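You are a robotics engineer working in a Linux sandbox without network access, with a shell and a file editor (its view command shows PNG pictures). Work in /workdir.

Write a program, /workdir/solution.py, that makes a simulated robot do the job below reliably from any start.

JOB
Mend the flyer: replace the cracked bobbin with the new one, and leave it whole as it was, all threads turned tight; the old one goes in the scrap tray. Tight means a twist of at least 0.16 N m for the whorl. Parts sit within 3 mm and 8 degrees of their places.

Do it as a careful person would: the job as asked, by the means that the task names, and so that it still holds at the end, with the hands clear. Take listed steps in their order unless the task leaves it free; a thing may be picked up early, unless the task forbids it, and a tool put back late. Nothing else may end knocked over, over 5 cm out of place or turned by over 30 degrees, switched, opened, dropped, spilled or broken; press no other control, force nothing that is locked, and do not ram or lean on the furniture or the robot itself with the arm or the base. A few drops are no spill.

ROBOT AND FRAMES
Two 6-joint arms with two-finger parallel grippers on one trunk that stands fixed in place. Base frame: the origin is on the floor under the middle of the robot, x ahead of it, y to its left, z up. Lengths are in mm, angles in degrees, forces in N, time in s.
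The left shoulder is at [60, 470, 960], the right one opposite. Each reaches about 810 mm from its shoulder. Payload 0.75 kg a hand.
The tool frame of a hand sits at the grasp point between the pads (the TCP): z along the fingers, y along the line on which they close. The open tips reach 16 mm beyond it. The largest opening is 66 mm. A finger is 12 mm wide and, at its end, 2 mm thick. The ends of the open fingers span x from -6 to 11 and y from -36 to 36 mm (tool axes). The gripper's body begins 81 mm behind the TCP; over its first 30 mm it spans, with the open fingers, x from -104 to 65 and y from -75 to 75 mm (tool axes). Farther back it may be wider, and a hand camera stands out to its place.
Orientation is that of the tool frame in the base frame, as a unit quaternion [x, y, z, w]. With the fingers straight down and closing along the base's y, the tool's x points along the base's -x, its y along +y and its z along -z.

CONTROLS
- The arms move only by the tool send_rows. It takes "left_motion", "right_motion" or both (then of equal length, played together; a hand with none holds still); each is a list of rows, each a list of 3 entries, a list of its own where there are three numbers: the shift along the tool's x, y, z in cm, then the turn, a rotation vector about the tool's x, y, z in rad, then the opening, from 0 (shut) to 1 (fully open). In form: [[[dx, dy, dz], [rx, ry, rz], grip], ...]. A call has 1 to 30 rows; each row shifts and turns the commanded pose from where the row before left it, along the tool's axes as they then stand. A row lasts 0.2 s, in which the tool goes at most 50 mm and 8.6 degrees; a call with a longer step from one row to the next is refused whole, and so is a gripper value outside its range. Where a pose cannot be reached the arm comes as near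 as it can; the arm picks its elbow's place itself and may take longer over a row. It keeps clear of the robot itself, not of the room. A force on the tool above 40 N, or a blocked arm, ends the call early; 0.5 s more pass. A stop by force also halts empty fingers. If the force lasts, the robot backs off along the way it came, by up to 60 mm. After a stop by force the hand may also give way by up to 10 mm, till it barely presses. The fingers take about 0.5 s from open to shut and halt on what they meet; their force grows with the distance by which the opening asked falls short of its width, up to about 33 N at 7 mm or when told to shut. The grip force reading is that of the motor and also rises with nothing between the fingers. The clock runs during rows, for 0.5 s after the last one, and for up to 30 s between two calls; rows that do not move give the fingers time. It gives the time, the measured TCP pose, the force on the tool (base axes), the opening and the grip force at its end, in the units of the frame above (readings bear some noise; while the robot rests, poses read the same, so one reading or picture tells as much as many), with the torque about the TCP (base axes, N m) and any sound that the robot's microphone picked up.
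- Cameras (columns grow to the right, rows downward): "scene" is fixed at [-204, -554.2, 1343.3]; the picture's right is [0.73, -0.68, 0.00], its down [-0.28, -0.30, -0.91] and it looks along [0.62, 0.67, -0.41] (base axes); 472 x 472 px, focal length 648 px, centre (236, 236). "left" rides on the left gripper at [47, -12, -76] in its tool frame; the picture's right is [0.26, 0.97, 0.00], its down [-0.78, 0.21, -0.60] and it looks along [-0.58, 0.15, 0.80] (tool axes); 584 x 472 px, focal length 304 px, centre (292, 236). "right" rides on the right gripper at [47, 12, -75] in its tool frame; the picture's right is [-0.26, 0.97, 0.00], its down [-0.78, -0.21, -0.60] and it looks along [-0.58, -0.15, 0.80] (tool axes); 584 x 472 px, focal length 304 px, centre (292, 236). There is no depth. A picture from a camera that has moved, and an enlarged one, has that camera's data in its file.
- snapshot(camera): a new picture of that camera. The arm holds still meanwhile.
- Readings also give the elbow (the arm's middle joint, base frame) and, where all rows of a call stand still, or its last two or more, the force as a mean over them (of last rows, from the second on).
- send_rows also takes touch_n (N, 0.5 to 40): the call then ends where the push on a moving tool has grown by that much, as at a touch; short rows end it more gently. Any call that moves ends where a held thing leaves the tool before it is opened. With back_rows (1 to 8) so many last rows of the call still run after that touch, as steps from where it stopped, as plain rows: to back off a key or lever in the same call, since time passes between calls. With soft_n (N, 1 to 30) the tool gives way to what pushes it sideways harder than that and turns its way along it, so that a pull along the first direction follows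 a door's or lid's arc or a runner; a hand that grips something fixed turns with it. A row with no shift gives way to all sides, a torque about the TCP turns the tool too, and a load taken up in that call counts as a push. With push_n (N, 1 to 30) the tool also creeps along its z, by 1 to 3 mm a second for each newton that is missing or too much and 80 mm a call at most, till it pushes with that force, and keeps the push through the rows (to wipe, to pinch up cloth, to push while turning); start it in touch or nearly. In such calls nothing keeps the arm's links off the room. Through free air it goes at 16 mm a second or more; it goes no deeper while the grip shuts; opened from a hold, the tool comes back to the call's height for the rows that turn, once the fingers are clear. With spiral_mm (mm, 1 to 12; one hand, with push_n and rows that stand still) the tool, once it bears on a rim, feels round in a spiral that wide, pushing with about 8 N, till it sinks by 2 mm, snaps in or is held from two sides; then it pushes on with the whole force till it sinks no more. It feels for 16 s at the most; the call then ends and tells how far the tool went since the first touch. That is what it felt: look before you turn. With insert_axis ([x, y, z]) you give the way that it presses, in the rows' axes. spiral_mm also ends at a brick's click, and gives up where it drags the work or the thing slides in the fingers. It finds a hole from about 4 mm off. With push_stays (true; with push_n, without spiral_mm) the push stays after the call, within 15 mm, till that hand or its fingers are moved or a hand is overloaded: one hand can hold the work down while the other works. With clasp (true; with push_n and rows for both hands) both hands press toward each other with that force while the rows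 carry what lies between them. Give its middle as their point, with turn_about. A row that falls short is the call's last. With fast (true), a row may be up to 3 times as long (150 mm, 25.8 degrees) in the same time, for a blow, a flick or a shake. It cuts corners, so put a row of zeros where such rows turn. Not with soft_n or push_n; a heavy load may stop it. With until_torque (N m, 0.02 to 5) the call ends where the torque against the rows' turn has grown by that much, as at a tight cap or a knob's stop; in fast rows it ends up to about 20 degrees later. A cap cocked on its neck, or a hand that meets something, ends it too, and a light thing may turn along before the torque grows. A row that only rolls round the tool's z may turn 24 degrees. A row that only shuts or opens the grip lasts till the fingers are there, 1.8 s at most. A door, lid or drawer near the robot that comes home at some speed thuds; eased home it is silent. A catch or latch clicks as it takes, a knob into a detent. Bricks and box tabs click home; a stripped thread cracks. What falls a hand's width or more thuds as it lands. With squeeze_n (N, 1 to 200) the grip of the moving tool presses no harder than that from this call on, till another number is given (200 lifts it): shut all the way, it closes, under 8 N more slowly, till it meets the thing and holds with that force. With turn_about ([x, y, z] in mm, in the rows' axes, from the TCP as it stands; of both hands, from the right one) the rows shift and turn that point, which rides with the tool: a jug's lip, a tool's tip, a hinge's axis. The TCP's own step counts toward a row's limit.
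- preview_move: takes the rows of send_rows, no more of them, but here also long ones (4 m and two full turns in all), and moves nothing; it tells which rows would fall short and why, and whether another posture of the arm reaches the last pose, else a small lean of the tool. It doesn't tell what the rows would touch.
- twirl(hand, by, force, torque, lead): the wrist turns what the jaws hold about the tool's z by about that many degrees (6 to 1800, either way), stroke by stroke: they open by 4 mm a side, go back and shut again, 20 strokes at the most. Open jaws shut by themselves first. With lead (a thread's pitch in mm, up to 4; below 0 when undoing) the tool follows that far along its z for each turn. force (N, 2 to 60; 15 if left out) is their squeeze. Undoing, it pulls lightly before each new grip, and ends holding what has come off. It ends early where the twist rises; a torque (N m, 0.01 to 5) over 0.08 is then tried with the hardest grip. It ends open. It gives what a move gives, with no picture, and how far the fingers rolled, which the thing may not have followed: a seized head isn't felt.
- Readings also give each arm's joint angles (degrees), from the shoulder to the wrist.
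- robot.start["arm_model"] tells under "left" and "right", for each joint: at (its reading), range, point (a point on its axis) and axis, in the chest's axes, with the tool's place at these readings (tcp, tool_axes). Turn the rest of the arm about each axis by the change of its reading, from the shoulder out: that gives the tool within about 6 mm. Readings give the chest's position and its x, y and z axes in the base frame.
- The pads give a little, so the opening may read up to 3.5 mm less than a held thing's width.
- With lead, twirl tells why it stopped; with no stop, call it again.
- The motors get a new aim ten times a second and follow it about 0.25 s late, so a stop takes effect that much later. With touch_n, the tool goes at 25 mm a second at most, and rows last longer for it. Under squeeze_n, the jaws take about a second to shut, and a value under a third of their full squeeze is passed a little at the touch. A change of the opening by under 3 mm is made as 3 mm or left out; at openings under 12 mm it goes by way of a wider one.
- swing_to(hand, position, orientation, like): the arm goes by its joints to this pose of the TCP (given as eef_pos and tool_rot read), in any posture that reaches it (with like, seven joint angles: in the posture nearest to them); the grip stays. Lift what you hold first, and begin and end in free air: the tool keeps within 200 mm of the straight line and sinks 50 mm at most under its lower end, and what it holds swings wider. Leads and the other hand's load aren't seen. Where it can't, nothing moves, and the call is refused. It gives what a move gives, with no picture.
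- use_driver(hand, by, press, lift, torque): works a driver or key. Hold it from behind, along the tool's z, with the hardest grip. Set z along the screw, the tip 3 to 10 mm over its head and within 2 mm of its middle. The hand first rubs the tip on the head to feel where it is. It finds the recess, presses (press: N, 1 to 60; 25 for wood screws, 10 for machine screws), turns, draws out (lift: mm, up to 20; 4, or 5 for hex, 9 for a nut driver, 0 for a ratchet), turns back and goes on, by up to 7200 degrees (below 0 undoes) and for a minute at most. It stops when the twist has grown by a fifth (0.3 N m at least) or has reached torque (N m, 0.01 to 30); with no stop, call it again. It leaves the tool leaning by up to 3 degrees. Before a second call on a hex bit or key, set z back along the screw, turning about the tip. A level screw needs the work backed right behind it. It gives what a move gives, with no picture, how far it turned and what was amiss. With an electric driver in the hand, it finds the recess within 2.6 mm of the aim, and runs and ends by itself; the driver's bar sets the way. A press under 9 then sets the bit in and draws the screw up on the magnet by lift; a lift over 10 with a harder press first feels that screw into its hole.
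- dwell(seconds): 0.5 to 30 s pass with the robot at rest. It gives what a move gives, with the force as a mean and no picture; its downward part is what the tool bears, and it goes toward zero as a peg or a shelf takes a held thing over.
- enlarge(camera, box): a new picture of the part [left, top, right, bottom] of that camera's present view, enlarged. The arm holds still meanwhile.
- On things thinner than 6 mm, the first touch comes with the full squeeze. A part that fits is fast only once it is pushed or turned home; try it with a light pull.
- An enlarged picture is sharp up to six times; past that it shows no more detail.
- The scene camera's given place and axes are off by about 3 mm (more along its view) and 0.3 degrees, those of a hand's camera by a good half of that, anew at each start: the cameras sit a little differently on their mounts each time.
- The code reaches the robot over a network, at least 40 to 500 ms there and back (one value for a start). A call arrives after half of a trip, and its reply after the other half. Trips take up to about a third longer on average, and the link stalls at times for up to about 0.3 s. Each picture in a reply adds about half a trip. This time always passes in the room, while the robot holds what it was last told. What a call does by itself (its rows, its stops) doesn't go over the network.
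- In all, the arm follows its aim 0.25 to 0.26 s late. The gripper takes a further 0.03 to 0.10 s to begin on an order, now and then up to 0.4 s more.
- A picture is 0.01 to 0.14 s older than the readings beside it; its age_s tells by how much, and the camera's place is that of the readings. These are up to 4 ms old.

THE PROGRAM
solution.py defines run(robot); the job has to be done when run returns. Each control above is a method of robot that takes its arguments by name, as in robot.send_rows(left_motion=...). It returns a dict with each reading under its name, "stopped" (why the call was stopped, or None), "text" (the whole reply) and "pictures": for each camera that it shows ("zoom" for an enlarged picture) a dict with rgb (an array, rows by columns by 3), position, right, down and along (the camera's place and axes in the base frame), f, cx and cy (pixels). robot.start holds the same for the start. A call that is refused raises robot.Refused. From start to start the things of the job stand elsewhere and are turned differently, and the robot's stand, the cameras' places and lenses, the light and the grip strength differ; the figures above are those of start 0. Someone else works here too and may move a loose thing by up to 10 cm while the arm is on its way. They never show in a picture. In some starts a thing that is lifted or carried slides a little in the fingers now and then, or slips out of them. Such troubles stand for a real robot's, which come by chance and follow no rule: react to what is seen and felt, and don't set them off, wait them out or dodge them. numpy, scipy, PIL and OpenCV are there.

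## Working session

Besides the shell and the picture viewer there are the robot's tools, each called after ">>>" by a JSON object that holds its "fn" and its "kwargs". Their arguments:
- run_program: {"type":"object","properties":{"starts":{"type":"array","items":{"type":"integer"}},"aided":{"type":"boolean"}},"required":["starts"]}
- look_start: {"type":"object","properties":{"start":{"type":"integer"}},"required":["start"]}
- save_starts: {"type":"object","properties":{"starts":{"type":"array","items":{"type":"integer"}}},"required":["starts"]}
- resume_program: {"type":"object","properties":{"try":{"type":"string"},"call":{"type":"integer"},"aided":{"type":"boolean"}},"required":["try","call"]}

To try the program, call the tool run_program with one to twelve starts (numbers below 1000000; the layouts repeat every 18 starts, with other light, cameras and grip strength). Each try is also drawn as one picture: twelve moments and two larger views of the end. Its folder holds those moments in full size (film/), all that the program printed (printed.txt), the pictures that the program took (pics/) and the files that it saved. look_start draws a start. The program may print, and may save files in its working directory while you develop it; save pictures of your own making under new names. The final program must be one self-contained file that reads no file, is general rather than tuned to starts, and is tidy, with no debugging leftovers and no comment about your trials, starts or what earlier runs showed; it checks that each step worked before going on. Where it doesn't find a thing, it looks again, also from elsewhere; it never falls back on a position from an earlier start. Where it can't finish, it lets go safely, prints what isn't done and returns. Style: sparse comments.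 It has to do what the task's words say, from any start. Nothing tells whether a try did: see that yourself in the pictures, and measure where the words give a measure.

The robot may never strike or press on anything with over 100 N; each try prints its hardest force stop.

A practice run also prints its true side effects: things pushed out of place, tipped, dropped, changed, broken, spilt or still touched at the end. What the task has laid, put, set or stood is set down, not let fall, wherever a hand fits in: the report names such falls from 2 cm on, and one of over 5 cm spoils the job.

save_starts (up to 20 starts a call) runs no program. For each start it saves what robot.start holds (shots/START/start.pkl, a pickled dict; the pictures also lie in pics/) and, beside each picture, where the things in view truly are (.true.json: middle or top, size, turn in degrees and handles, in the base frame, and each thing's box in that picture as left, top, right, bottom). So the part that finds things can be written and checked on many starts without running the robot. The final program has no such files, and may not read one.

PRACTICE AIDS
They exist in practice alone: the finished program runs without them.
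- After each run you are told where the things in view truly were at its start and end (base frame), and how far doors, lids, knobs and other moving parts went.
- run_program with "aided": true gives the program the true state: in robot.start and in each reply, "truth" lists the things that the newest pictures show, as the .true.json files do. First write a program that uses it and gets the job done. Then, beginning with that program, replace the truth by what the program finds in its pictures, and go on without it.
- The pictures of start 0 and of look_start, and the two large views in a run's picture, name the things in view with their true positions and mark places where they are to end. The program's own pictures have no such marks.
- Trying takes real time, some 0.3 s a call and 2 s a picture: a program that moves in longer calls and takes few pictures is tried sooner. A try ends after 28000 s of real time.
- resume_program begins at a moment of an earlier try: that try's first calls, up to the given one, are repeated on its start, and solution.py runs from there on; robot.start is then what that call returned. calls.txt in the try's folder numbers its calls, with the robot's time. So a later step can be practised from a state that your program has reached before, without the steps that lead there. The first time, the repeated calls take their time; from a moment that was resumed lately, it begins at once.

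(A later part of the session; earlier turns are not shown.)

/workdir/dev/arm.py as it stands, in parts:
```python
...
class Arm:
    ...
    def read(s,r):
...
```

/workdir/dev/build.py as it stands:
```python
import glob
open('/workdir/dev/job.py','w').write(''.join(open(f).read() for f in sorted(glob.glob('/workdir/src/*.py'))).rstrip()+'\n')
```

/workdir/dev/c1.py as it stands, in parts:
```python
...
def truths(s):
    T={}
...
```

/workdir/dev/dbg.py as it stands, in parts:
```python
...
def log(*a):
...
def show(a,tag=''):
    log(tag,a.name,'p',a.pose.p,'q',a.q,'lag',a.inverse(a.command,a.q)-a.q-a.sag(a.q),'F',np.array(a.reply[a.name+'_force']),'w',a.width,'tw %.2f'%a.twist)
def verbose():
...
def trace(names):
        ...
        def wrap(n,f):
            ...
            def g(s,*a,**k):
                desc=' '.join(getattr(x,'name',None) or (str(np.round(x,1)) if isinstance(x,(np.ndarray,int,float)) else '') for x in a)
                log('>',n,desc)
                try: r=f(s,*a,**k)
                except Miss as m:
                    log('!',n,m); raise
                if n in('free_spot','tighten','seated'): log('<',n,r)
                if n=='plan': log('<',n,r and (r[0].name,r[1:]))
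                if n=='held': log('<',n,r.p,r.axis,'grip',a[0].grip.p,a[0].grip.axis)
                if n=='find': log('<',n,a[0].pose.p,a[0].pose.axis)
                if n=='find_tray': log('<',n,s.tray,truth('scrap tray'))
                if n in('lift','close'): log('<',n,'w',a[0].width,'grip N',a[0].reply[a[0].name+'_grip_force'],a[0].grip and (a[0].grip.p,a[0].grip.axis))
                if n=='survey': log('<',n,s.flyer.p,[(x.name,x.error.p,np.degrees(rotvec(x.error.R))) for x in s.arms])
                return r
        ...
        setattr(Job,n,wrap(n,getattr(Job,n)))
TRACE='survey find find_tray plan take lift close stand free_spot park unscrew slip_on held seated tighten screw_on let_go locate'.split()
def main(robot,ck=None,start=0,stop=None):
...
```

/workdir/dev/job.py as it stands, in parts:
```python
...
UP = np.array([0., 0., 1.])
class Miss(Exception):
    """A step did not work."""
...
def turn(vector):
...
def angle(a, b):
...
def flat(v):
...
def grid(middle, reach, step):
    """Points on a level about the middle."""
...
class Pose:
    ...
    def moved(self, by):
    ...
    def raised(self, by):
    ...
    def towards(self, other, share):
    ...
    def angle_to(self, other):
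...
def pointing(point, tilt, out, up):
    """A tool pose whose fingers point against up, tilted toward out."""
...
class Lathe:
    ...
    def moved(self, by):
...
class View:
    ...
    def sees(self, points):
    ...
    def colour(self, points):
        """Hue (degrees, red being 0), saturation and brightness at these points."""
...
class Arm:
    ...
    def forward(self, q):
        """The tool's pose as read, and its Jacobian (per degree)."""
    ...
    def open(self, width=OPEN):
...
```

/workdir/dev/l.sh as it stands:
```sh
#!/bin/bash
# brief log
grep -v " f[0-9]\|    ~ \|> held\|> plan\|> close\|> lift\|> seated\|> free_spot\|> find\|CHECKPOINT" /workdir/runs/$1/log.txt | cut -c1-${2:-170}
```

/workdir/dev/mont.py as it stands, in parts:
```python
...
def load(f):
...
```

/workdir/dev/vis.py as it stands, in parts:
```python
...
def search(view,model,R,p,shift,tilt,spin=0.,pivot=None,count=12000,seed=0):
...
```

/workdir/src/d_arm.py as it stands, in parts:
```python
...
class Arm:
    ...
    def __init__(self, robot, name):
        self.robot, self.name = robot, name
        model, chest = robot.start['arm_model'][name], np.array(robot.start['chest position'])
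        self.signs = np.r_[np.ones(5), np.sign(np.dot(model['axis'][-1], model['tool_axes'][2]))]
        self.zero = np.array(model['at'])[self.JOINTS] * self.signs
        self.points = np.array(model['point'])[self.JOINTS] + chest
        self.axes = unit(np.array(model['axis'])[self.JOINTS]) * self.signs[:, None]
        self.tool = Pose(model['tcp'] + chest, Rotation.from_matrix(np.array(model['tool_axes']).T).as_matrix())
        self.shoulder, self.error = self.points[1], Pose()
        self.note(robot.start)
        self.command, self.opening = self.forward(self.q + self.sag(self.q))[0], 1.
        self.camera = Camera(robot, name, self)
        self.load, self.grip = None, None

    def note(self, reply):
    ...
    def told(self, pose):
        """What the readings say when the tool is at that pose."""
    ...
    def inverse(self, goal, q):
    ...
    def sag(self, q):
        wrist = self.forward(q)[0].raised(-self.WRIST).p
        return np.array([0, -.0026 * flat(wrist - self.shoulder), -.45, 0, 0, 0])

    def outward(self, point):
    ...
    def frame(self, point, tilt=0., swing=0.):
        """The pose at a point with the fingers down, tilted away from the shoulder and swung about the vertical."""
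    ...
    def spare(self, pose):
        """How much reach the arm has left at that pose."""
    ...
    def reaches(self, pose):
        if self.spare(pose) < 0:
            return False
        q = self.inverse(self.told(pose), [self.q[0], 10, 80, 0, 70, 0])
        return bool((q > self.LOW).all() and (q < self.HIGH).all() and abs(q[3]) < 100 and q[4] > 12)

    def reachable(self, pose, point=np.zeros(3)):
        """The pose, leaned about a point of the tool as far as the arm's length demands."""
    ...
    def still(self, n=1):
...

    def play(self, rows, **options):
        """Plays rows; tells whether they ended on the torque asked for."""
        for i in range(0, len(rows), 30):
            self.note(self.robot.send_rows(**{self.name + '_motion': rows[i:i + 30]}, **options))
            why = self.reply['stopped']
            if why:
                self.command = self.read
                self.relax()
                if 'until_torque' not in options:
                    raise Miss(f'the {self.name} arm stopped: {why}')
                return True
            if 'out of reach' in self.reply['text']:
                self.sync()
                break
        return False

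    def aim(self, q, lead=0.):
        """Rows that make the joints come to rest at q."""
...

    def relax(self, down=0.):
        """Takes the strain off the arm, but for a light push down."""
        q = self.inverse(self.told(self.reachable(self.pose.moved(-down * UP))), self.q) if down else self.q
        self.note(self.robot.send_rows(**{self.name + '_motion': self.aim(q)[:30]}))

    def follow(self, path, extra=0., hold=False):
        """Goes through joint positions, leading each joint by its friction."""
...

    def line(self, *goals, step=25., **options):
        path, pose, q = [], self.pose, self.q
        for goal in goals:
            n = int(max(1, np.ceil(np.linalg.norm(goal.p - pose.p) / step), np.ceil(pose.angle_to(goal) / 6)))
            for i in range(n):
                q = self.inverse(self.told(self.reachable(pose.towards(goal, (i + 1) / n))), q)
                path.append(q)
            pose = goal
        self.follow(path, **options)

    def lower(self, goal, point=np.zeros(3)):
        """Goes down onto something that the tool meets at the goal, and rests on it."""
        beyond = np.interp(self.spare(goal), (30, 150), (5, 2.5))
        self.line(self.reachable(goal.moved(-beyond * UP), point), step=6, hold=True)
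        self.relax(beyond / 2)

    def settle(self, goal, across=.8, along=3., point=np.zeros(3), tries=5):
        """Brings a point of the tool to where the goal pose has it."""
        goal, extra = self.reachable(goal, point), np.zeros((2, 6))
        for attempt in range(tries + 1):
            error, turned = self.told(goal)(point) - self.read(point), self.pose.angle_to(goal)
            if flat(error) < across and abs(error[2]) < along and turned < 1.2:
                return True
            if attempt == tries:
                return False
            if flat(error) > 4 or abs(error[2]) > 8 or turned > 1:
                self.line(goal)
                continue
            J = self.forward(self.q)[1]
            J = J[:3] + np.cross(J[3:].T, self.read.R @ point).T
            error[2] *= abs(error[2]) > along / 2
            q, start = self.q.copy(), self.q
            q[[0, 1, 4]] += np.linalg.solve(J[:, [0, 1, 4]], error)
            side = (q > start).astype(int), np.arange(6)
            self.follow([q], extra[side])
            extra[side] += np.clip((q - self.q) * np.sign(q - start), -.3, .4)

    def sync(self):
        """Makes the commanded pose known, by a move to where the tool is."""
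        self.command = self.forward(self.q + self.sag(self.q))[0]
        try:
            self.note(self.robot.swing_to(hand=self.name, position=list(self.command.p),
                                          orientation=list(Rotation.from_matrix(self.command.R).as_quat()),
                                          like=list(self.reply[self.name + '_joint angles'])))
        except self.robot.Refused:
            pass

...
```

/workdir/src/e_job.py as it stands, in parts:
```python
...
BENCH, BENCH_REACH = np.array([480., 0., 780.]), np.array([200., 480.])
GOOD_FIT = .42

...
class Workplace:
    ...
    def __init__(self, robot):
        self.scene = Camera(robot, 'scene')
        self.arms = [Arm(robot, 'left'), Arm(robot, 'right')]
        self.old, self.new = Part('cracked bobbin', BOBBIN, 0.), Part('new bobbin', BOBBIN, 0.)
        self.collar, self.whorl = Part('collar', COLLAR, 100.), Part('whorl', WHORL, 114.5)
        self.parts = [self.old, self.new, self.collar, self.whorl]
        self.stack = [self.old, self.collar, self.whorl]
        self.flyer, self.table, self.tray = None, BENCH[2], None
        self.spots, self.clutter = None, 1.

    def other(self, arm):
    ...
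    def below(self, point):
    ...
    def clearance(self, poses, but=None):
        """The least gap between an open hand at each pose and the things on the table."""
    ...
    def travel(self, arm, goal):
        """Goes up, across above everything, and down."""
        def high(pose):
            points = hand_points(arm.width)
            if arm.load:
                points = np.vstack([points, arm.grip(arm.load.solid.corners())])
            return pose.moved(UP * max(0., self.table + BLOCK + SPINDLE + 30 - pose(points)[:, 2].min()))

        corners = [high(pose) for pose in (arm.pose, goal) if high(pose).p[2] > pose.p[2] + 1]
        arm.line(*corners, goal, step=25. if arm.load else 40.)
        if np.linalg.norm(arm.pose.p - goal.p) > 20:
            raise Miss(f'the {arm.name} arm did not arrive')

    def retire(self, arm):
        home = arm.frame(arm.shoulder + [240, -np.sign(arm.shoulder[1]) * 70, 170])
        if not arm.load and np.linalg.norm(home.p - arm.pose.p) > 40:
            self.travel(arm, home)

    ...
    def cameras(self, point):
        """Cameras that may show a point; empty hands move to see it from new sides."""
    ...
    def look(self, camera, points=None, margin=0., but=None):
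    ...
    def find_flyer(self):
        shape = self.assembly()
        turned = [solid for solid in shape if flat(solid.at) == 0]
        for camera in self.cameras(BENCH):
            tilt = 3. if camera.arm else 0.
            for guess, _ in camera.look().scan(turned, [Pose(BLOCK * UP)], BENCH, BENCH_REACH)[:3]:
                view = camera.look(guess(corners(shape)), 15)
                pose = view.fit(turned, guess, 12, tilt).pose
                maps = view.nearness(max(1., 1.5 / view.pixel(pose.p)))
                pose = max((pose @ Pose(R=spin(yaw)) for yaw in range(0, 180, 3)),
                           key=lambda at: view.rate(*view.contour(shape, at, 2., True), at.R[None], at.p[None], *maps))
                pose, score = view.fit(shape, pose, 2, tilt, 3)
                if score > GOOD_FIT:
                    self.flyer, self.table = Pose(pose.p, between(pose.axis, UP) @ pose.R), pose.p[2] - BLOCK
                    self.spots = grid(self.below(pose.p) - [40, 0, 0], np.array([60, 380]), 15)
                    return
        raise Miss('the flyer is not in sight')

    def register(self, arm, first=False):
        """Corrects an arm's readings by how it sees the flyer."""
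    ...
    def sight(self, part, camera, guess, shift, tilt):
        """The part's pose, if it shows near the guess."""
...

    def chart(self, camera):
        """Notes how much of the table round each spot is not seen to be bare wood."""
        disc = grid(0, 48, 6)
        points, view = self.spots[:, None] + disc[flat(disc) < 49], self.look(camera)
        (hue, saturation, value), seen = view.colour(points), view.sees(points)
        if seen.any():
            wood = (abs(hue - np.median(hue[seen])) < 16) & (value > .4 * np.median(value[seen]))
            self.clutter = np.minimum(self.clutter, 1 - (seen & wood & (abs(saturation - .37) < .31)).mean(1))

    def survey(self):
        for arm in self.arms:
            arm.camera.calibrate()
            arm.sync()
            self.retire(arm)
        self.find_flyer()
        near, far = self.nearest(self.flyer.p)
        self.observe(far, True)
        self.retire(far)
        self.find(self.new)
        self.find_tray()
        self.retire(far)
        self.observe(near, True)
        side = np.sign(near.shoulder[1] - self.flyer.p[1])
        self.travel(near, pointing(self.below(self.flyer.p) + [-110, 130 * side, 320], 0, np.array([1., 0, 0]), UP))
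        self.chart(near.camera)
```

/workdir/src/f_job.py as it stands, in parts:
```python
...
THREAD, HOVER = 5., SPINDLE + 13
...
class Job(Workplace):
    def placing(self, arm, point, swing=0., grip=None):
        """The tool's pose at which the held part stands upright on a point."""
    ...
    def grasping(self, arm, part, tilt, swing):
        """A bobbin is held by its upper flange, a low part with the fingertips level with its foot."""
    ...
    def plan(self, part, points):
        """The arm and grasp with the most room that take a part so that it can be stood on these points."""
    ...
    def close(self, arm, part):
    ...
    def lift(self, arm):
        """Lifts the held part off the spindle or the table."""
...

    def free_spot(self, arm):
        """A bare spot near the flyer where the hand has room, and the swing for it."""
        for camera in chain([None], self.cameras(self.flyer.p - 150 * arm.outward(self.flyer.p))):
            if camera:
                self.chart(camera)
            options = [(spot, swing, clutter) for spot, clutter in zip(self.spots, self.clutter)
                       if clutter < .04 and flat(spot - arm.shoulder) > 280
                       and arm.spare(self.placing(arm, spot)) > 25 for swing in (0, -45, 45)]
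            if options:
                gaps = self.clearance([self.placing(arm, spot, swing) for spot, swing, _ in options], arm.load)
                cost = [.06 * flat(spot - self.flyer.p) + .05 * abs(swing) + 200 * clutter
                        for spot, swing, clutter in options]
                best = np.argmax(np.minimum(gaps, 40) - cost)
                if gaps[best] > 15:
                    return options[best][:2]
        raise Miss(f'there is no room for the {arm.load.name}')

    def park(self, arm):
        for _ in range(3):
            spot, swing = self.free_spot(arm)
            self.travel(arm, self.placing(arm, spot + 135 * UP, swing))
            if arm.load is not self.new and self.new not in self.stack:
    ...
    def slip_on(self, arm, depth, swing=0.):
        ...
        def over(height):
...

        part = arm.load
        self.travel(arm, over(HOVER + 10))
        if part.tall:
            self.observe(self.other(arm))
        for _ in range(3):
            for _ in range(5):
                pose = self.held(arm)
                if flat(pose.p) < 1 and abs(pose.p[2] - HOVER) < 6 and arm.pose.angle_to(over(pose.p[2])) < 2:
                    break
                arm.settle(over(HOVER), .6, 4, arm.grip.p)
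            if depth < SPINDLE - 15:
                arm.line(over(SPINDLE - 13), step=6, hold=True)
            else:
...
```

View /tmp/sc.png

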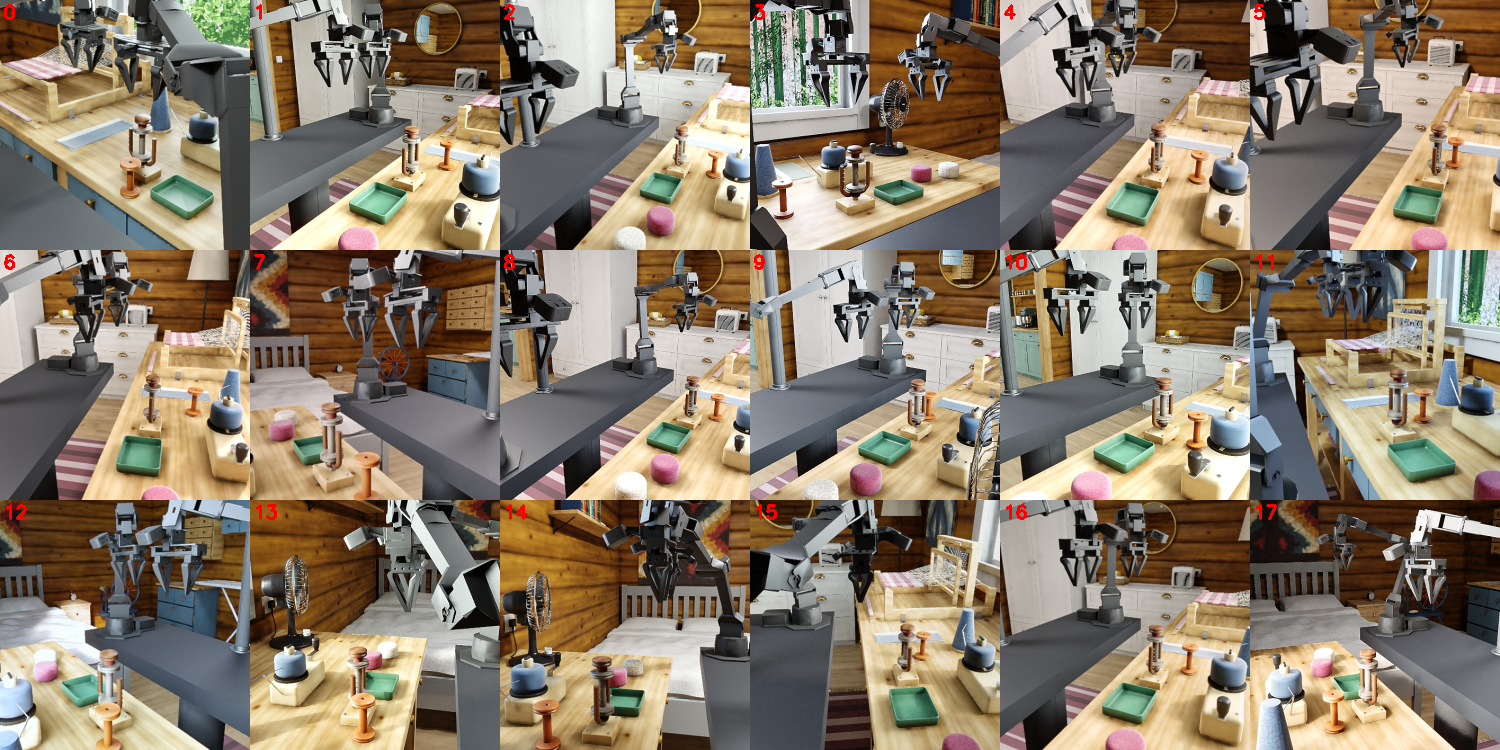

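```bash
cd /workdir && dev/l.sh 027_start11 150 | grep -v "< close\|< find\|< seated" | sed -n 4,100p
```

```text
[18 29s] ==== STEP 1 take off the whorl
[18 29s] > unscrew 
[51 97s] < lift w 43.7 grip N 28.9 (array([-0.33,  1.85, 13.53]), array([-0.01, -0.  , -1.  ]))
[51 97s] > park right
[51 97s] < free_spot (array([ 379.28, -432.54,  784.07]), 0)
[55 106s] > stand right [ 379.3 -432.5  784.1] 0
[63 120s] ==== STEP 2 take off the collar
[63 120s] > take collar
[63 120s] < plan ('right', (0, 0))
[76 139s] < lift w 24.3 grip N 29.2 (array([ 3.28,  0.58, 16.26]), array([-0.01, -0.  , -1.  ]))
[76 139s] > park right
[76 139s] < free_spot (array([ 349.28, -402.54,  784.07]), -45)
[84 150s] > stand right [ 349.3 -402.5  784.1] -45
[91 159s] ==== STEP 3 put the cracked bobbin in the scrap tray
[95 167s] > take cracked bobbin [ 414.1 -249.   788.1] [434.3 -87.5 982.1]
[95 167s] < plan ('right', (30, 0))
[104 182s] < lift w 52.4 grip N 26.8 (array([46.84, -1.77, 81.7 ]), array([-0.47,  0.03, -0.88]))
[106 187s] > stand right [ 420.3 -245.4  788.1] 0
[113 195s] ==== STEP 4 fit the new bobbin
[113 195s] > take new bobbin [434.3 -87.5 982.1]
[113 195s] < plan ('left', (50, -15))
[113 195s] < plan ('left', (50, -15))
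[127 218s] < lift w 52.4 grip N 28.6 (array([73.35, -1.89, 60.6 ]), array([-0.76,  0.02, -0.65]))
[127 218s] > slip_on left 0.0
[131 227s] < held [ -5.01   0.62 141.07] [-0.   -0.01  1.  ] grip [74.19 -4.92 57.19] [-0.76  0.02 -0.65]
[135 232s] < held [ -0.34  -0.41 137.01] [ 0.01 -0.    1.  ] grip [75.13 -5.06 58.29] [-0.76  0.02 -0.65]
[137 235s] < held [ -0.69  -0.55 109.24] [ 0.01 -0.01  1.  ] grip [74.72 -4.83 58.36] [-0.76  0.02 -0.65]
[139 238s] < held [-1.31 -0.23 84.63] [ 0.01 -0.03  1.  ] grip [76.85 -4.55 53.73] [-0.79  0.   -0.62]
[141 241s] < held [-0.46 -0.71 50.38] [-0.02  0.01  1.  ] grip [74.3  -3.92 51.54] [-0.76 -0.   -0.65]
[143 244s] < held [-0.84 -0.29 12.48] [-0.01 -0.    1.  ] grip [74.69 -3.98 51.25] [-0.76  0.   -0.64]
[146 247s] < held [-0.75 -0.57  0.95] [-0.   -0.01  1.  ] grip [75.67 -3.77 49.12] [-0.78  0.   -0.63]
[150 250s] ==== STEP 5 put the collar back
[150 250s] > take collar [434.3 -87.5 969.1]
[150 250s] < plan ('right', (0, -60))
[150 250s] < plan ('right', (0, -60))
[167 279s] < lift w 25.1 grip N 29.3 (array([ 7.44,  0.28, 16.86]), array([ 0.02,  0.02, -1.  ]))
[167 279s] > slip_on right 100.0
[170 286s] < held [ -2.66   0.55 160.27] [ 0.03 -0.05  1.  ] grip [ 8.87  1.04 19.82] [ 0.01  0.02 -1.  ]
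[176 293s] < held [ -0.24   0.01 140.88] [ 0.01 -0.    1.  ] grip [ 8.62  0.93 16.95] [ 0.02  0.01 -1.  ]
[183 301s] < held [ -0.25  -0.47 141.78] [-0. -0.  1.] grip [ 8.52  0.83 16.99] [ 0.02  0.02 -1.  ]
[186 304s] < held [ -0.7   -0.44 110.9 ] [0. 0. 1.] grip [ 8.68  0.97 16.85] [ 0.02  0.01 -1.  ]
[190 308s] < held [-0.66 -0.26 99.9 ] [-0.   -0.01  1.  ] grip [ 8.57  0.91 16.88] [ 0.02  0.01 -1.  ]
[194 312s] ==== STEP 6 screw the whorl on tight
[194 312s] > screw_on 
[194 312s] > take whorl [434.3 -87.5 956.6]
[194 312s] < plan ('right', (0, 0))
[194 312s] < plan ('right', (0, 0))
[210 336s] < lift w 43.7 grip N 29.2 (array([ 5.97,  0.69, 17.77]), array([-0.03, -0.  , -1.  ]))
[210 336s] > slip_on right 119.5 160
[214 346s] < held [ -5.26   2.1  158.45] [ 0.   -0.03  1.  ] grip [ 4.35  1.46 18.21] [-0.03 -0.   -1.  ]
[221 360s] < held [ -2.13   2.97 139.11] [ 0.01 -0.01  1.  ] grip [ 4.5   1.62 17.78] [-0.03 -0.   -1.  ]
[228 373s] < held [ -1.78   2.29 139.42] [ 0.01 -0.01  1.  ] grip [ 4.44  1.58 18.01] [-0.03 -0.   -1.  ]
[235 387s] < held [ -1.63   2.38 140.99] [ 0.01 -0.01  1.  ] grip [ 4.54  1.53 18.35] [-0.03 -0.   -1.  ]
[242 400s] < held [ -1.54   2.63 142.93] [ 0.01 -0.02  1.  ] grip [ 4.53  1.33 18.33] [-0.04 -0.   -1.  ]
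[251 417s] < held [ -1.31   2.85 127.01] [-0.01 -0.03  1.  ] grip [ 4.41  1.6  18.09] [-0.03 -0.   -1.  ]
[254 420s] < held [ -2.63   2.28 139.7 ] [-0.   -0.03  1.  ] grip [ 4.54  1.65 17.89] [-0.03 -0.   -1.  ]
[261 434s] < held [ -1.62   2.31 141.62] [ 0.01 -0.02  1.  ] grip [ 4.46  1.47 17.97] [-0.03 -0.   -1.  ]
[268 447s] < held [ -0.97   2.62 139.62] [ 0.01 -0.02  1.  ] grip [ 4.46  1.46 17.75] [-0.03 -0.   -1.  ]
[275 460s] < held [ -1.1    2.24 142.37] [ 0.01 -0.02  1.  ] grip [ 4.65  1.4  17.39] [-0.03 -0.   -1.  ]
[282 474s] < held [ -1.37   2.03 138.48] [ 0.02 -0.02  1.  ] grip [ 4.77  1.33 18.31] [-0.03 -0.   -1.  ]
[291 491s] < held [  0.19   0.39 123.8 ] [ 0.   -0.02  1.  ] grip [ 4.33  1.52 18.48] [-0.03 -0.   -1.  ]
[294 494s] < held [  0.01   0.05 143.75] [ 0.   -0.03  1.  ] grip [ 4.5   1.43 18.12] [-0.03 -0.   -1.  ]
[301 507s] < held [ -1.04   1.74 140.73] [ 0.01 -0.01  1.  ] grip [ 4.32  1.4  17.8 ] [-0.03 -0.   -1.  ]
[308 520s] < held [ -1.44   1.67 138.84] [ 0.02 -0.01  1.  ] grip [ 4.49  1.7  18.12] [-0.03 -0.   -1.  ]
[315 534s] < held [ -1.     1.46 140.66] [ 0.02 -0.01  1.  ] grip [ 4.56  1.26 17.4 ] [-0.03 -0.   -1.  ]
[322 548s] < held [  0.44   2.57 144.67] [ 0.01 -0.02  1.  ] grip [ 4.27  1.62 18.39] [-0.03 -0.   -1.  ]
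[331 564s] < held [  1.2    3.32 127.31] [-0.   -0.03  1.  ] grip [ 4.77  1.74 17.96] [-0.03 -0.   -1.  ]
[332 567s] ! slip_on the whorl does not go onto the spindle
[332 567s] ! screw_on the whorl does not go onto the spindle
[332 567s] > let_go 
[332 567s] > park right
[332 567s] < free_spot (array([ 379.28, -432.54,  784.07]), 0)
[333 574s] > stand right [ 379.3 -432.5  784.1] 0
[341 586s] > locate whorl
[352 598s] > screw_on 
[352 598s] > take whorl [434.3 -87.5 956.6]
[352 598s] < plan ('right', (0, 0))
[352 598s] < plan ('right', (0, 0))
[368 620s] < lift w 43.7 grip N 29.3 (array([ 6.06,  0.4 , 18.89]), array([-0.  ,  0.03, -1.  ]))
[368 620s] > slip_on right 119.5 160
[372 630s] < held [ -4.86   3.41 156.81] [ 0.03 -0.04  1.  ] grip [ 4.82  0.92 19.01] [-0.01  0.03 -1.  ]
[379 643s] < held [ -0.85   1.7  142.08] [0.02 0.01 1.  ] grip [ 4.74  1.34 18.75] [-0.01  0.03 -1.  ]
[386 657s] < held [ -0.96   2.06 142.4 ] [0.01 0.01 1.  ] grip [ 4.89  1.3  18.05] [-0.01  0.03 -1.  ]
[393 671s] < held [ -0.88   2.21 141.51] [0.02 0.01 1.  ] grip [ 4.82  1.13 18.98] [-0.01  0.03 -1.  ]
[400 684s] < held [ -1.38   2.08 140.49] [0.02 0.01 1.  ] grip [ 4.81  1.38 19.21] [-0.01  0.03 -1.  ]
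[409 701s] < held [ -0.03  -0.4  119.8 ] [ 0. -0.  1.] grip [ 4.72  1.33 19.39] [-0.01  0.02 -1.  ]
[411 704s] STOP stopped in row 2 (right hand): the torque grew by the amount asked; the commanded pose is now the measured one
[413 706s] > tighten right
[445 739s] < tighten 0.014296807878423749
[499 855s] STOP stopped in row 23 (right hand): the torque grew by the amount asked; the commanded pose is now the measured one
[500 856s] > tighten right
[522 878s] < tighten 0.2760407943530987
[528 884s] ==== DONE
[528 884s] > let_go 
```

```bash
cd /workdir && awk -F'[[ ]' '$2>=200 && $2<=228' runs/027_start11/log.txt | grep -v "> \|CHECK" | cut -c1-200
```

```text
[200 323s]     ~ 5 rows  right p [ 389.99 -438.35  806.25] q [  7.51  14.47 127.2   -4.95  36.02   8.54] lag [ 0.16 -0.16  0.68  0.02 -0.67  0.92] F [-0.4  0.  -1.6] w 60.8 tw -0.01
[201 325s]     ~ 4 rows  right p [ 389.22 -437.39  807.36] q [  7.74  14.52 126.78  -4.89  37.07   8.  ] lag [-0.01 -0.06  0.41 -0.06 -0.36  0.54] F [-2.9 -0.9 -0.4] w 60.8 tw 0.00
[202 326s]     ~ 4 rows  right p [ 389.04 -437.73  805.57] q [  7.5   14.42 127.49  -4.64  35.63   8.65] lag [ 0.17 -0.11  0.38 -0.29 -0.28  0.81] F [-1.1 -0.3 -0.8] w 60.8 tw -0.02
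[203 328s]     ~ 4 rows  right p [ 389.11 -437.3   806.85] q [  7.49  14.37 127.18  -4.29  36.29   7.64] lag [ 0.11  0.04  0.31 -0.35 -0.22  1.01] F [-2.5 -0.2 -0.6] w 60.8 tw 0.02
[204 329s]     ~ 4 rows  right p [ 390.26 -437.9   806.23] q [  7.52  14.41 127.3   -4.83  35.73   8.58] lag [ 0.15 -0.11  0.57 -0.09 -0.38  0.88] F [ 0.7 -0.4 -1.6] w 60.8 tw 0.04
[205 330s]     ~ 4 rows  right p [ 389.64 -437.42  807.55] q [  7.52  14.38 126.96  -4.41  36.63   7.3 ] lag [ 0.17  0.02  0.34 -0.42 -0.11  1.29] F [-1.8 -0.1 -1.3] w 60.8 tw -0.05
[206 332s]     ~ 4 rows  right p [ 391.31 -437.57  801.95] q [  7.68  15.41 126.91  -5.19  35.51   8.71] lag [ 0.14  0.94  1.55 -0.15 -1.7   1.19] F [-2.2 -1.5 21.4] w 60.4 tw 0.20
[208 334s]     ~ 1 rows {'squeeze_n': 40} right p [ 394.38 -438.02  803.83] q [  7.45  15.37 126.39  -4.97  35.8    7.82] lag [ 0.22  0.25  0.55 -0.25 -0.52  0.92] F [-1.  -0.6  0.1] w 43.7 tw 0.01
[208 334s] < close w 43.7 grip N 28.8 (array([ 8.57,  0.91, 16.88]), array([ 0.02,  0.01, -1.  ]))
[209 336s]     ~ 6 rows  right p [ 397.45 -437.62  833.65] q [  7.37  11.17 124.64  -4.16  41.68   6.02] lag [ 0.08 -0.45  0.66 -0.22 -0.16  1.05] F [ 0.6  0.6 -0.8] w 43.7 tw -0.00
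[210 336s] f210_58 solids 1 score 0.73 p [ 391.43 -437.74  815.88] d [0.33 0.72 0.95] rot [-0.04  1.8   0.8 ]
[210 336s] < lift w 43.7 grip N 29.2 (array([ 5.97,  0.69, 17.77]), array([-0.03, -0.  , -1.  ]))
[212 346s]     ~ 40 rows  right p [ 428.39  -89.95 1018.99] q [ 47.37  38.42  41.02  -2.87 100.77 171.46] lag [ 0.09  1.14 -0.31 -0.21  0.26  0.54] F [3.  2.7 2.4] w 43.7 tw 0.01
[213 346s] f213_59 solids 10 score 0.50 p [437.4  -88.84 842.3 ] d [ 3.12 -1.3   0.23] rot [ 0.02 -0.21  0.87]
[214 346s] f214_60 solids 1 score 0.74 p [ 429.02  -85.44 1000.53] d [-0.22 -1.79 -0.44] rot [   0.64    2.17 -129.13]
[214 346s] < held [ -5.26   2.1  158.45] [ 0.   -0.03  1.  ] grip [ 4.35  1.46 18.21] [-0.03 -0.   -1.  ]
[215 350s]     ~ 9 rows  right p [428.58 -86.88 998.9 ] q [ 47.34  40.07  41.93  -2.97  99.6  171.51] lag [-0.11 -0.27  0.19 -0.29 -0.3   0.49] F [1.3 1.7 0.6] w 43.7 tw -0.04
[216 352s]     ~ 9 rows  right p [429.66 -87.02 999.83] q [ 47.32  39.98  41.91  -3.2   99.42 171.46] lag [-0.09 -0.18  0.21 -0.06 -0.13  0.54] F [3.6 3.8 1.6] w 43.7 tw -0.02
[217 355s]     ~ 9 rows  right p [429.26 -86.72 999.03] q [ 47.38  39.92  42.17  -3.19  99.23 171.52] lag [-0.14 -0.12 -0.05 -0.06  0.07  0.48] F [3.4 3.5 1.1] w 43.7 tw -0.04
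[218 357s]     ~ 9 rows  right p [429.27 -87.04 997.55] q [ 47.34  39.9   42.49  -3.15  99.03 171.51] lag [-0.11 -0.1  -0.37 -0.1   0.26  0.49] F [ 0.8  1.7 -0.1] w 43.7 tw 0.01
[219 360s]     ~ 9 rows  right p [429.07 -87.24 998.65] q [ 47.34  39.85  42.37  -3.16  99.2  171.5 ] lag [-0.11 -0.05 -0.25 -0.1   0.09  0.5 ] F [-3.8 -3.1 -2.3] w 43.7 tw 0.01
[220 360s] f220_61 solids 10 score 0.52 p [434.69 -87.7  841.61] d [ 0.42 -0.16 -0.46] rot [-0.08 -0.13  0.09]
[221 360s] f221_62 solids 1 score 0.73 p [432.15 -84.56 981.18] d [0.23 0.04 0.42] rot [  -0.52    1.35 -129.23]
[221 360s] < held [ -2.13   2.97 139.11] [ 0.01 -0.01  1.  ] grip [ 4.5   1.62 17.78] [-0.03 -0.   -1.  ]
[222 363s]     ~ 9 rows  right p [429.4  -86.96 999.71] q [ 47.35  39.92  42.13  -3.2   99.27 171.49] lag [-0.08 -0.12  0.15 -0.11 -0.09  0.51] F [1.7 2.7 0.6] w 43.7 tw -0.00
[223 366s]     ~ 9 rows  right p [429.   -87.06 998.71] q [ 47.37  39.75  42.63  -3.19  98.94 171.53] lag [-0.1   0.05 -0.35 -0.11  0.23  0.47] F [4.9 5.9 2.2] w 43.7 tw 0.02
[224 368s]     ~ 9 rows  right p [428.99 -87.29 998.15] q [ 47.3   39.76  42.73  -3.05  98.9  171.49] lag [-0.03  0.05 -0.45 -0.26  0.27  0.51] F [6.1 5.3 2.5] w 43.7 tw 0.01
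[225 371s]     ~ 9 rows  right p [ 429.7   -87.64 1001.47] q [ 47.33  39.82  41.97  -3.34  99.46 171.59] lag [-0.06 -0.01  0.31  0.04 -0.29  0.41] F [-5.2 -5.8 -3.8] w 43.7 tw -0.01
[226 373s]     ~ 9 rows  right p [429.31 -87.76 999.68] q [ 47.34  39.74  42.46  -3.3   99.16 171.62] lag [-0.07  0.07 -0.18 -0.    0.02  0.38] F [-4.2 -3.8 -4.2] w 43.7 tw 0.01
[227 373s] f227_63 solids 10 score 0.54 p [434.28 -87.43 842.1 ] d [0.01 0.1  0.03] rot [-0.02 -0.02 -0.04]
[228 373s] f228_64 solids 1 score 0.74 p [432.49 -85.25 981.49] d [-0.07 -0.03 -0.23] rot [  -0.38    1.21 -129.38]
[228 373s] < held [ -1.78   2.29 139.42] [ 0.01 -0.01  1.  ] grip [ 4.44  1.58 18.01] [-0.03 -0.   -1.  ]
```

```bash
cd /workdir && cat > dev/sag.py <<'E'
from c1 import *
import re,glob
class R: Refused=Exception
r=R(); r.start=pickle.load(open('../shots/0/start.pkl','rb')); A={n:Arm(r,n) for n in('left','right')}
rows=[]
for f in sorted(glob.glob('../runs/%s_start*/log.txt'%sys.argv[1])):
    bad=set(); last={}
    for l in open(f):
        if 'STOP' in l: bad.add('left' if 'left hand' in l else 'right')
        m=re.search(r'~ (\d+) rows (\S*.*?) ?(left|right) p \[(.*?)\] q \[(.*?)\] lag \[(.*?)\] F \[(.*?)\] w (\S+)',l)
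        if not m or m[3] in bad: continue
        p,q,lag=(np.array(m[i].split(),float) for i in(4,5,6)); a=A[m[3]]
        q0=last.get(m[3]); last[m[3]]=q
        if q0 is None or int(m[1])<6 or p[2]<870 or abs(q[5])>170: continue
        pose,J=a.forward(q); J=J/np.radians(1)
        w=pose.raised(-200).p
        e=a.points[1]+turn(a.axes[0]*np.radians(q[0]-a.zero[0]))@turn(a.axes[1]*np.radians(q[1]-a.zero[1]))@(a.points[2]-a.points[1])
        tq=lambda x: (J[:3]+np.cross(J[3:].T,x-pose.p).T)[2]
        rows.append((f,m[3],q,q-q0,lag+a.sag(q),tq(e),tq(w),tq(pose.p),tq(pose([60,0,-80]))))
pickle.dump(rows,open('/tmp/sag.pkl','wb'))
Y=np.array([x[4] for x in rows]); D=np.array([x[3] for x in rows]); Q=np.array([x[2] for x in rows]); E_,W,T,C=(np.array([x[i] for x in rows]) for i in(5,6,7,8))
key=np.array([x[0][-16:-8]+x[1] for x in rows])
print(len(rows))
for j,feats in((0,[np.ones(len(Y))]),(1,[E_[:,1],W[:,1],T[:,1]]),(2,[W[:,2],T[:,2]]),(3,[T[:,3],C[:,3]]),(4,[T[:,4],C[:,4]]),(5,[C[:,5]])):
    X=np.array(feats).T; w=np.ones(len(Y))
    for _ in range(8):
        k=np.linalg.lstsq(X*w[:,None],Y[:,j]*w,rcond=None)[0]; res=Y[:,j]-X@k; w=1/np.sqrt(1+(res/.7)**2)
    old=Y[:,j]-np.array([A['left'].sag(q)[j] for q in Q])
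    print(j,k*1000,'rms old %.2f new %.2f'%(old.std(),res.std()),'mean old %.2f'%old.mean())
    print('   ',' '.join('%s %.2f/%.2f'%(u[-8:],np.median(res[key==u]),res[key==u].std()) for u in np.unique(key) if (key==u).sum()>25))
    if j in(1,2): print('    by q2',[(lo,round(float(np.mean(old[(Q[:,2]>lo)&(Q[:,2]<lo+20)])),2),round(float(np.mean(res[(Q[:,2]>lo)&(Q[:,2]<lo+20)])),2)) for lo in range(10,130,20)])
E
cd dev && python3 sag.py 027
```

```text
426
0 [-5.64] rms old 0.17 new 0.17 mean old -0.00
    art2left -0.05/0.10 art5left -0.02/0.11 art7left -0.01/0.14 art8left 0.02/0.11 art9left -0.04/0.13 rt10left 0.02/0.16 t11right 0.02/0.26
1 [-0.12  1.    1.47] rms old 0.41 new 0.40 mean old 0.04
    art2left -0.05/0.41 art5left -0.06/0.54 art7left 0.06/0.22 art8left -0.02/0.46 art9left -0.04/0.24 rt10left -0.00/0.46 t11right -0.06/0.50
    by q2 [(10, 0.09, -0.03), (30, 0.05, -0.05), (50, 0.11, 0.05), (70, 0.08, 0.05), (90, 0.05, 0.06), (110, -0.15, -0.07)]
2 [1.09 0.15] rms old 0.38 new 0.38 mean old 0.10
    art2left 0.15/0.29 art5left 0.23/0.39 art7left -0.18/0.24 art8left 0.17/0.27 art9left -0.31/0.44 rt10left 0.12/0.31 t11right -0.09/0.61
    by q2 [(10, -0.05, -0.13), (30, -0.04, -0.12), (50, 0.21, 0.13), (70, 0.17, 0.09), (90, 0.07, -0.02), (110, 0.12, 0.02)]
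3 [2.64 0.14] rms old 0.27 new 0.27 mean old 0.05
    art2left 0.09/0.19 art5left 0.03/0.22 art7left 0.02/0.32 art8left 0.05/0.19 art9left 0.07/0.28 rt10left 0.13/0.24 t11right -0.06/0.45
4 [ 1.5  -0.65] rms old 0.28 new 0.28 mean old -0.09
    art2left -0.05/0.26 art5left -0.05/0.30 art7left 0.01/0.20 art8left -0.16/0.23 art9left 0.06/0.29 rt10left -0.16/0.27 t11right -0.02/0.36
5 [-55.] rms old 0.58 new 0.57 mean old 0.10
    art2left 0.25/0.47 art5left 0.06/0.53 art7left 0.20/0.53 art8left 0.01/0.54 art9left 0.27/0.61 rt10left -0.06/0.59 t11right 0.52/0.68
```

```bash
cd /workdir && ls runs/027_start13/pics/*.png | head -22 | xargs -n1 basename | tr '\n' ' '; python3 dev/mont.py /tmp/m.png 2 1 runs/027_start13/pics/021_right.png runs/027_start7/pics/029_left.png; ls runs/027_start7/pics/*.png | head -20 | xargs -n1 basename | tr '\n' ' '
```

```text
000_left.png 000_right.png 000_scene.png 001_left.png 004_right.png 008_scene.png 009_zoom.png 012_zoom.png 014_scene.png 015_zoom.png 016_scene.png 018_zoom.png 021_right.png 024_zoom.png 026_zoom.png 070_zoom.png 074_scene.png 075_zoom.png 076_zoom.png 084_scene.png 085_zoom.png 086_zoom.png 000_left.png 000_right.png 000_scene.png 001_left.png 004_right.png 008_scene.png 009_zoom.png 012_zoom.png 014_scene.png 015_zoom.png 016_scene.png 018_left.png 022_right.png 026_zoom.png 029_left.png 032_zoom.png 034_zoom.png 076_zoom.png 077_scene.png 079_right.png 
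```

View /tmp/m.png

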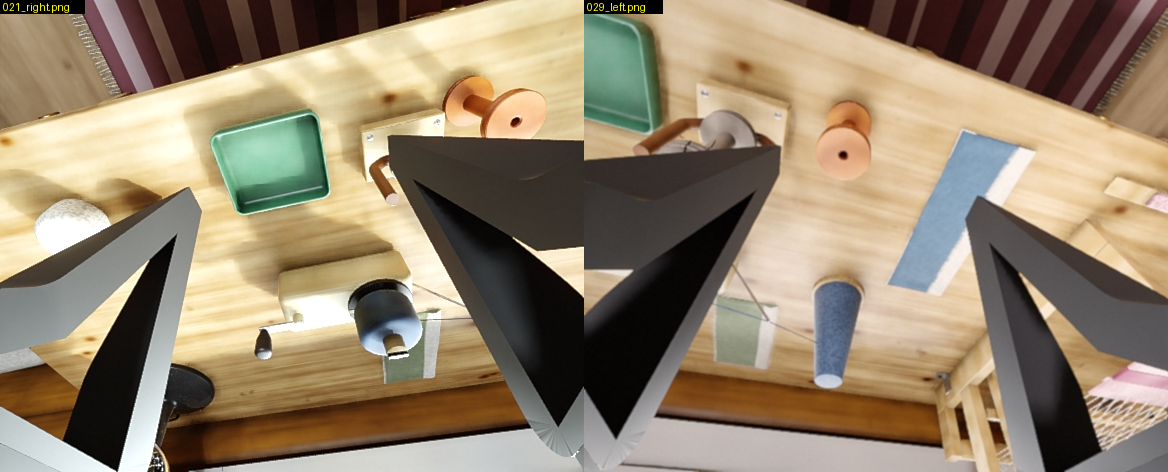

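```bash
cd /workdir && cat > dev/ed.py <<'E'
def sub(f,a,b):
    f='/workdir/src/'+f if '/' not in f else f
    s=open(f).read(); assert s.count(a)==1,(f,a,s.count(a)); open(f,'w').write(s.replace(a,b))
def method(f,name,text):
    """replaces a whole method"""
    f='/workdir/src/'+f; s=open(f).read(); key='    def %s('%name; assert s.count(key)==1,(name,s.count(key))
    a=s.index(key); import re; m=re.search(r'\n\n(    def |    @property|\n|\Z)',s[a:]+'\n\n'); b=a+m.start()
    text=text.strip('\n')
    open(f,'w').write(s[:a]+text+s[b:] if text else s[:a]+s[b+2:])
E
python3 - <<'E'
import sys; sys.path.insert(0,'dev')
from ed import *
f='d_arm.py'
sub(f,"if self.spare(pose) < 0:","if self.spare(pose) < -.1:")
sub(f,"self.shoulder, self.error = self.points[1], Pose()","self.shoulder, self.error, self.bias = self.points[1], Pose(), np.zeros(6)")
sub(f,"return np.array([0, -.0026 * flat(wrist - self.shoulder), -.45, 0, 0, 0])","return self.bias + [0, -.0026 * flat(wrist - self.shoulder), -.45, 0, 0, 0]")
method(f,'play','''
    def play(self, rows, **options):
        """Plays rows; tells whether they ended on the touch or torque asked for."""
        for i in range(0, len(rows), 30):
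            self.note(self.robot.send_rows(**{self.name + '_motion': rows[i:i + 30]}, **options))
            why = self.reply['stopped']
            if why or 'out of reach' in self.reply['text']:
                self.sync()
                if why and not {'touch_n', 'until_torque'} & set(options):
                    raise Miss(f'the {self.name} arm {why}')
                return bool(why)
        return False
''')
method(f,'relax','''
    def relax(self, down=0.):
        """Takes the strain off the arm, but for a light push down."""
        q = self.inverse(self.told(self.reachable(self.pose.moved(-down * UP))), self.q) if down else self.q
        self.play(self.aim(q))
''')
method(f,'follow','''
    def follow(self, path, extra=0., hold=False, free=False, **options):
        """Goes through joint positions, leading each joint by its friction. In free air it learns the sag."""
        rows, last = [], self.q
        for q in path:
            rows += self.aim(q, np.sign(q - last) * (np.abs(q - last) > .04) * (self.FRICTION + extra))
            last = q
        self.play(rows + self.still(2) + ([] if hold else self.aim(last)), **options)
        if free:
            lag = self.inverse(self.command, self.q) - self.q - self.sag(self.q)
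            self.bias = np.clip(self.bias + .35 * np.clip(lag, -1, 1), -.8, .8)
''')
method(f,'line','''
    def line(self, *goals, step=25., **options):
        """Goes straight from goal to goal; the last joint takes the long way round where its range demands."""
        path, pose, q = [], self.pose, self.q
        for goal in goals:
            n = int(max(1, np.ceil(np.linalg.norm(goal.p - pose.p) / step), np.ceil(pose.angle_to(goal) / 6)))
            for i in range(n):
                q = self.inverse(self.told(self.reachable(pose.towards(goal, (i + 1) / n))), q)
                path.append(q)
            excess = 360 * round(q[5] / 360)
            for i in range(n):
                path[i - n][5] -= excess * (i + 1) / n
            pose = goal
        self.follow(path, **options)
''')
sub(f,"step=6, hold=True)","step=6, hold=True, touch_n=20)")
sub(f,"turned < 1.2:","turned < 1.8:")
sub(f,"""turned > 1:
                self.line(goal)""","""turned > 1.6:
                self.line(goal, free=True)""")
sub(f,"self.follow([q], extra[side])","self.follow([q], extra[side], free=True)")
sub(f,"""        except self.robot.Refused:
            pass""","""        except self.robot.Refused:
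            self.command = self.read""")
f='e_job.py'
sub(f,"arm.line(*corners, goal, step=25. if arm.load else 40.)","arm.line(*corners, goal, step=25. if arm.load else 40., free=True)")
sub(f,"home = arm.frame(arm.shoulder + [240, -np.sign(arm.shoulder[1]) * 70, 170])","home = arm.frame(arm.shoulder + [290, -np.sign(arm.shoulder[1]) * 60, 290], 35)")
sub(f,"self.spots, self.clutter = None, 1.","self.cells, self.bare = None, False")
sub(f,"self.spots = grid(self.below(pose.p) - [40, 0, 0], np.array([60, 380]), 15)","self.cells = grid(self.below(pose.p) + [20, 0, 0], CELL * np.array([35, 90]), CELL).reshape(71, 181, 3)")
sub(f,"GOOD_FIT = .42","GOOD_FIT, CELL = .42, 5.")
method(f,'chart','''
    def chart(self, camera):
        """Notes where the table is seen to be bare wood."""
        view = self.look(camera)
        (hue, saturation, value), seen = view.colour(self.cells), view.sees(self.cells)
        if seen.any():
            wood = ((abs(hue - np.median(hue[seen])) < 16) & (value > .4 * np.median(value[seen]))
                    & (saturation > .4 * np.median(saturation[seen])) & (saturation < .7))
            self.bare = self.bare | cv2.morphologyEx(np.uint8(seen & wood), cv2.MORPH_OPEN, np.ones((3, 3)))

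    def room(self, points):
        """How far the bare table reaches round these points."""
        bare = cv2.morphologyEx(self.bare, cv2.MORPH_CLOSE, np.ones((4, 4)))
        room = CELL * cv2.distanceTransform(np.pad(bare, 1), cv2.DIST_L2, 5)
        at = np.clip(np.rint((points - self.cells[0, 0])[..., :2] / CELL) + 1, 0, np.array(room.shape) - 1).astype(int)
        return room[at[..., 0], at[..., 1]]
''')
sub(f,"""        self.travel(near, pointing(self.below(self.flyer.p) + [-110, 130 * side, 320], 0, np.array([1., 0, 0]), UP))
        self.chart(near.camera)
""","""        for y in (300 * side, 130 * side):
            self.travel(near, pointing(self.below(self.flyer.p) + [-110, y, 320], 0, np.array([1., 0, 0]), UP))
            self.chart(near.camera)
""")
f='f_job.py'
method(f,'take','''
    def aimed(self, arm, part, tilt, swing, shift):
        """The grasp, after a look through the hand's own camera."""
        if part in self.stack:
            self.register(arm)
        else:
            pose = self.sight(part, arm.camera, part.pose, shift, 1.)
            if not pose:
                raise Miss(f'the {part.name} is not where it was')
            part.pose = Pose(pose([0, 0, part.height]) - part.height * UP)
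        return self.grasping(arm, part, tilt, swing)

    def take(self, part, *points):
        """Grips a part, on the spindle or on the table, so that it can be stood on these points."""
        if part in self.stack:
            part.pose = self.flyer.raised(part.seat)
        elif points and not self.plan(part, points):
            self.park(self.lift(self.take(part)))
        choice = self.plan(part, points)
        if not choice:
            raise Miss(f'no hand can get at the {part.name}')
        arm, *way = choice
        self.retire(self.other(arm))
        arm.sync()
        arm.open(part.opening)
        self.travel(arm, self.grasping(arm, part, *way).raised(-65))
        arm.line(self.aimed(arm, part, *way, 6).raised(-32), free=True)
        grasp, offset = self.aimed(arm, part, *way, 2), np.zeros(3)
        if part.tall:
            arm.settle(grasp)
        else:
            for _ in range(3):
                arm.settle(grasp.moved(offset + 6 * UP), 1.2)
                arm.lower(grasp.moved(offset))
                grasp = self.aimed(arm, part, *way, 2)
                error = grasp.p - arm.pose.p
                if abs(error @ grasp.R[:, 0]) < 2.5 and abs(error @ grasp.R[:, 1]) < 4 and error[2] > -2.5:
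                    break
                offset += np.r_[.8 * error[:2], min(error[2], 0)]
        grip = arm.pose.inverse() @ part.pose
        self.close(arm, part)
        arm.load, arm.grip = part, grip.moved([0, -grip([0, 0, part.height - 6])[1], 0])
        return arm
''')
method(f,'free_spot','''
    def free_spot(self, arm):
        """A bare spot near the flyer where the hand has room, and the swing for it."""
        part, spots = arm.load, self.cells[11:54:3, ::3].reshape(-1, 3)
        for camera in chain([None], self.cameras(self.flyer.p - 150 * arm.outward(self.flyer.p))):
            if camera:
                self.chart(camera)
            options = [(spot, swing, self.placing(arm, spot, swing)) for spot, room in zip(spots, self.room(spots))
                       if room > part.radius + 15 and 280 < flat(spot - arm.shoulder) < 570
                       for swing in range(-90, 91, 45)]
            if options:
                places, swings, poses = zip(*options)
                gaps = self.clearance(poses, part)
                fingers = self.room(np.array([pose([[0, y, 0] for y in (-40, 0, 40)]) for pose in poses])).min(1)
                merit = (np.minimum(gaps, 45) + .7 * np.minimum(fingers, 30) + .3 * np.minimum(self.room(np.array(places)), 60)
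                         - .06 * flat(places - self.flyer.p) - .04 * np.abs(swings))
                best = np.argmax(np.where(gaps > 15, merit, -np.inf))
                if gaps[best] > 15:
                    return places[best], swings[best]
        raise Miss(f'there is no room for the {part.name}')
''')
sub(f,"""                if flat(pose.p) < 1 and abs(pose.p[2] - HOVER) < 6 and arm.pose.angle_to(over(pose.p[2])) < 2:
""","""                lean = angle((arm.pose @ arm.grip).axis, (over(pose.p[2]) @ arm.grip).axis)
                if flat(pose.p) < 1 and abs(pose.p[2] - HOVER) < 6 and lean < 2:
""")
f='dev/dbg.py'
sub(f,"'tw %.2f'%a.twist)","'tw %.2f'%a.twist,'b',a.bias)")
E
python3 dev/build.py; cat > solution.py <<'E'
import sys; sys.path.insert(0,'/workdir/dev')
import dbg
def run(robot):
    dbg.main(robot,stop=1)
E
cd dev; cat > p2.py <<'E'
from c1 import *
class R: Refused=Exception
for s in (0,11,4):
    r=R(); r.start=pickle.load(open(f'../shots/{s}/start.pkl','rb')); T=truths(s); J=Job(r)
    J.flyer=Pose(np.array(T['cracked bobbin']['centre'])-[0,0,50]); J.tray=J.below(J.flyer.p+[-15,-165,0]); J.new.pose=Pose(J.below(np.array(T['new bobbin']['centre'])))
    for arm in J.arms:
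        home = arm.frame(arm.shoulder + [290, -np.sign(arm.shoulder[1]) * 60, 290], 35); print(home.p,arm.reaches(home),arm.inverse(home,arm.q))
    J.stack.pop()
    J.collar.pose=J.flyer.raised(100); c=J.plan(J.collar,[]); print(c[0].name,c[1:]); J.stack.pop()
    J.old.pose=J.flyer; c=J.plan(J.old,[J.tray+4*UP,J.flyer([0,0,HOVER])]); print(c[0].name,c[1:])
E
python3 p2.py
```

```text
[ 350.1  410.1 1249.9] True [ 11.68 -25.24  83.7    0.01  86.59   0.05]
[ 350.1 -409.9 1249.9] True [ 11.68 -25.25  83.71   0.    86.59  -0.05]
left (0, 0)
left (40, 0)
[ 350.  410. 1250.] True [ 11.71 -25.24  83.7   -0.01  86.58   0.03]
[ 350. -410. 1250.] True [ 11.69 -25.24  83.69   0.    86.59  -0.05]
right (0, 0)
right (30, 0)
[ 350.   409.7 1250.1] True [ 11.69 -25.24  83.7    0.    86.58   0.04]
[ 350.  -410.3 1250.1] True [ 11.69 -25.25  83.71   0.    86.58  -0.05]
left (0, 0)
left (30, 0)
```

```bash
cd /workdir && cat > solution.py <<'E'
import sys; sys.path.insert(0,'/workdir/dev')
import dbg
def run(robot):
    dbg.main(robot)
E
python3 - <<'E'
import sys; sys.path.insert(0,'dev')
from ed import *
sub('dev/dbg.py',"                if n=='plan':","""                if n=='free_spot':
                    im=np.dstack([np.uint8(np.clip(s.room(s.cells)*2.5+60*s.bare,0,255))]*3); im=cv2.resize(im,None,fx=3,fy=3,interpolation=0)
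                    at=lambda p: tuple(int(v) for v in ((p-s.cells[0,0])[:2]/CELL*3+1)[::-1])
                    for x in s.parts:
                        if x.pose and x not in s.stack and x is not a[0].load: cv2.circle(im,at(x.pose.p),int(x.radius*.6),(0,128,255),2)
                    cv2.circle(im,at(s.flyer.p),30,(255,0,0),2); cv2.circle(im,at(r[0]),int(a[0].load.radius*.6),(0,0,255),2); cv2.imwrite('map.png',im)
                if n=='aimed': log('<',n,'tool off',r.inverse()(a[0].pose.p))
                if n=='plan':""")
sub('dev/dbg.py',"TRACE='survey","TRACE='aimed survey")
E
sed -i 's/> held\\|/> held\\|> aimed\\|/' dev/l.sh
```

```text
(no output)
```

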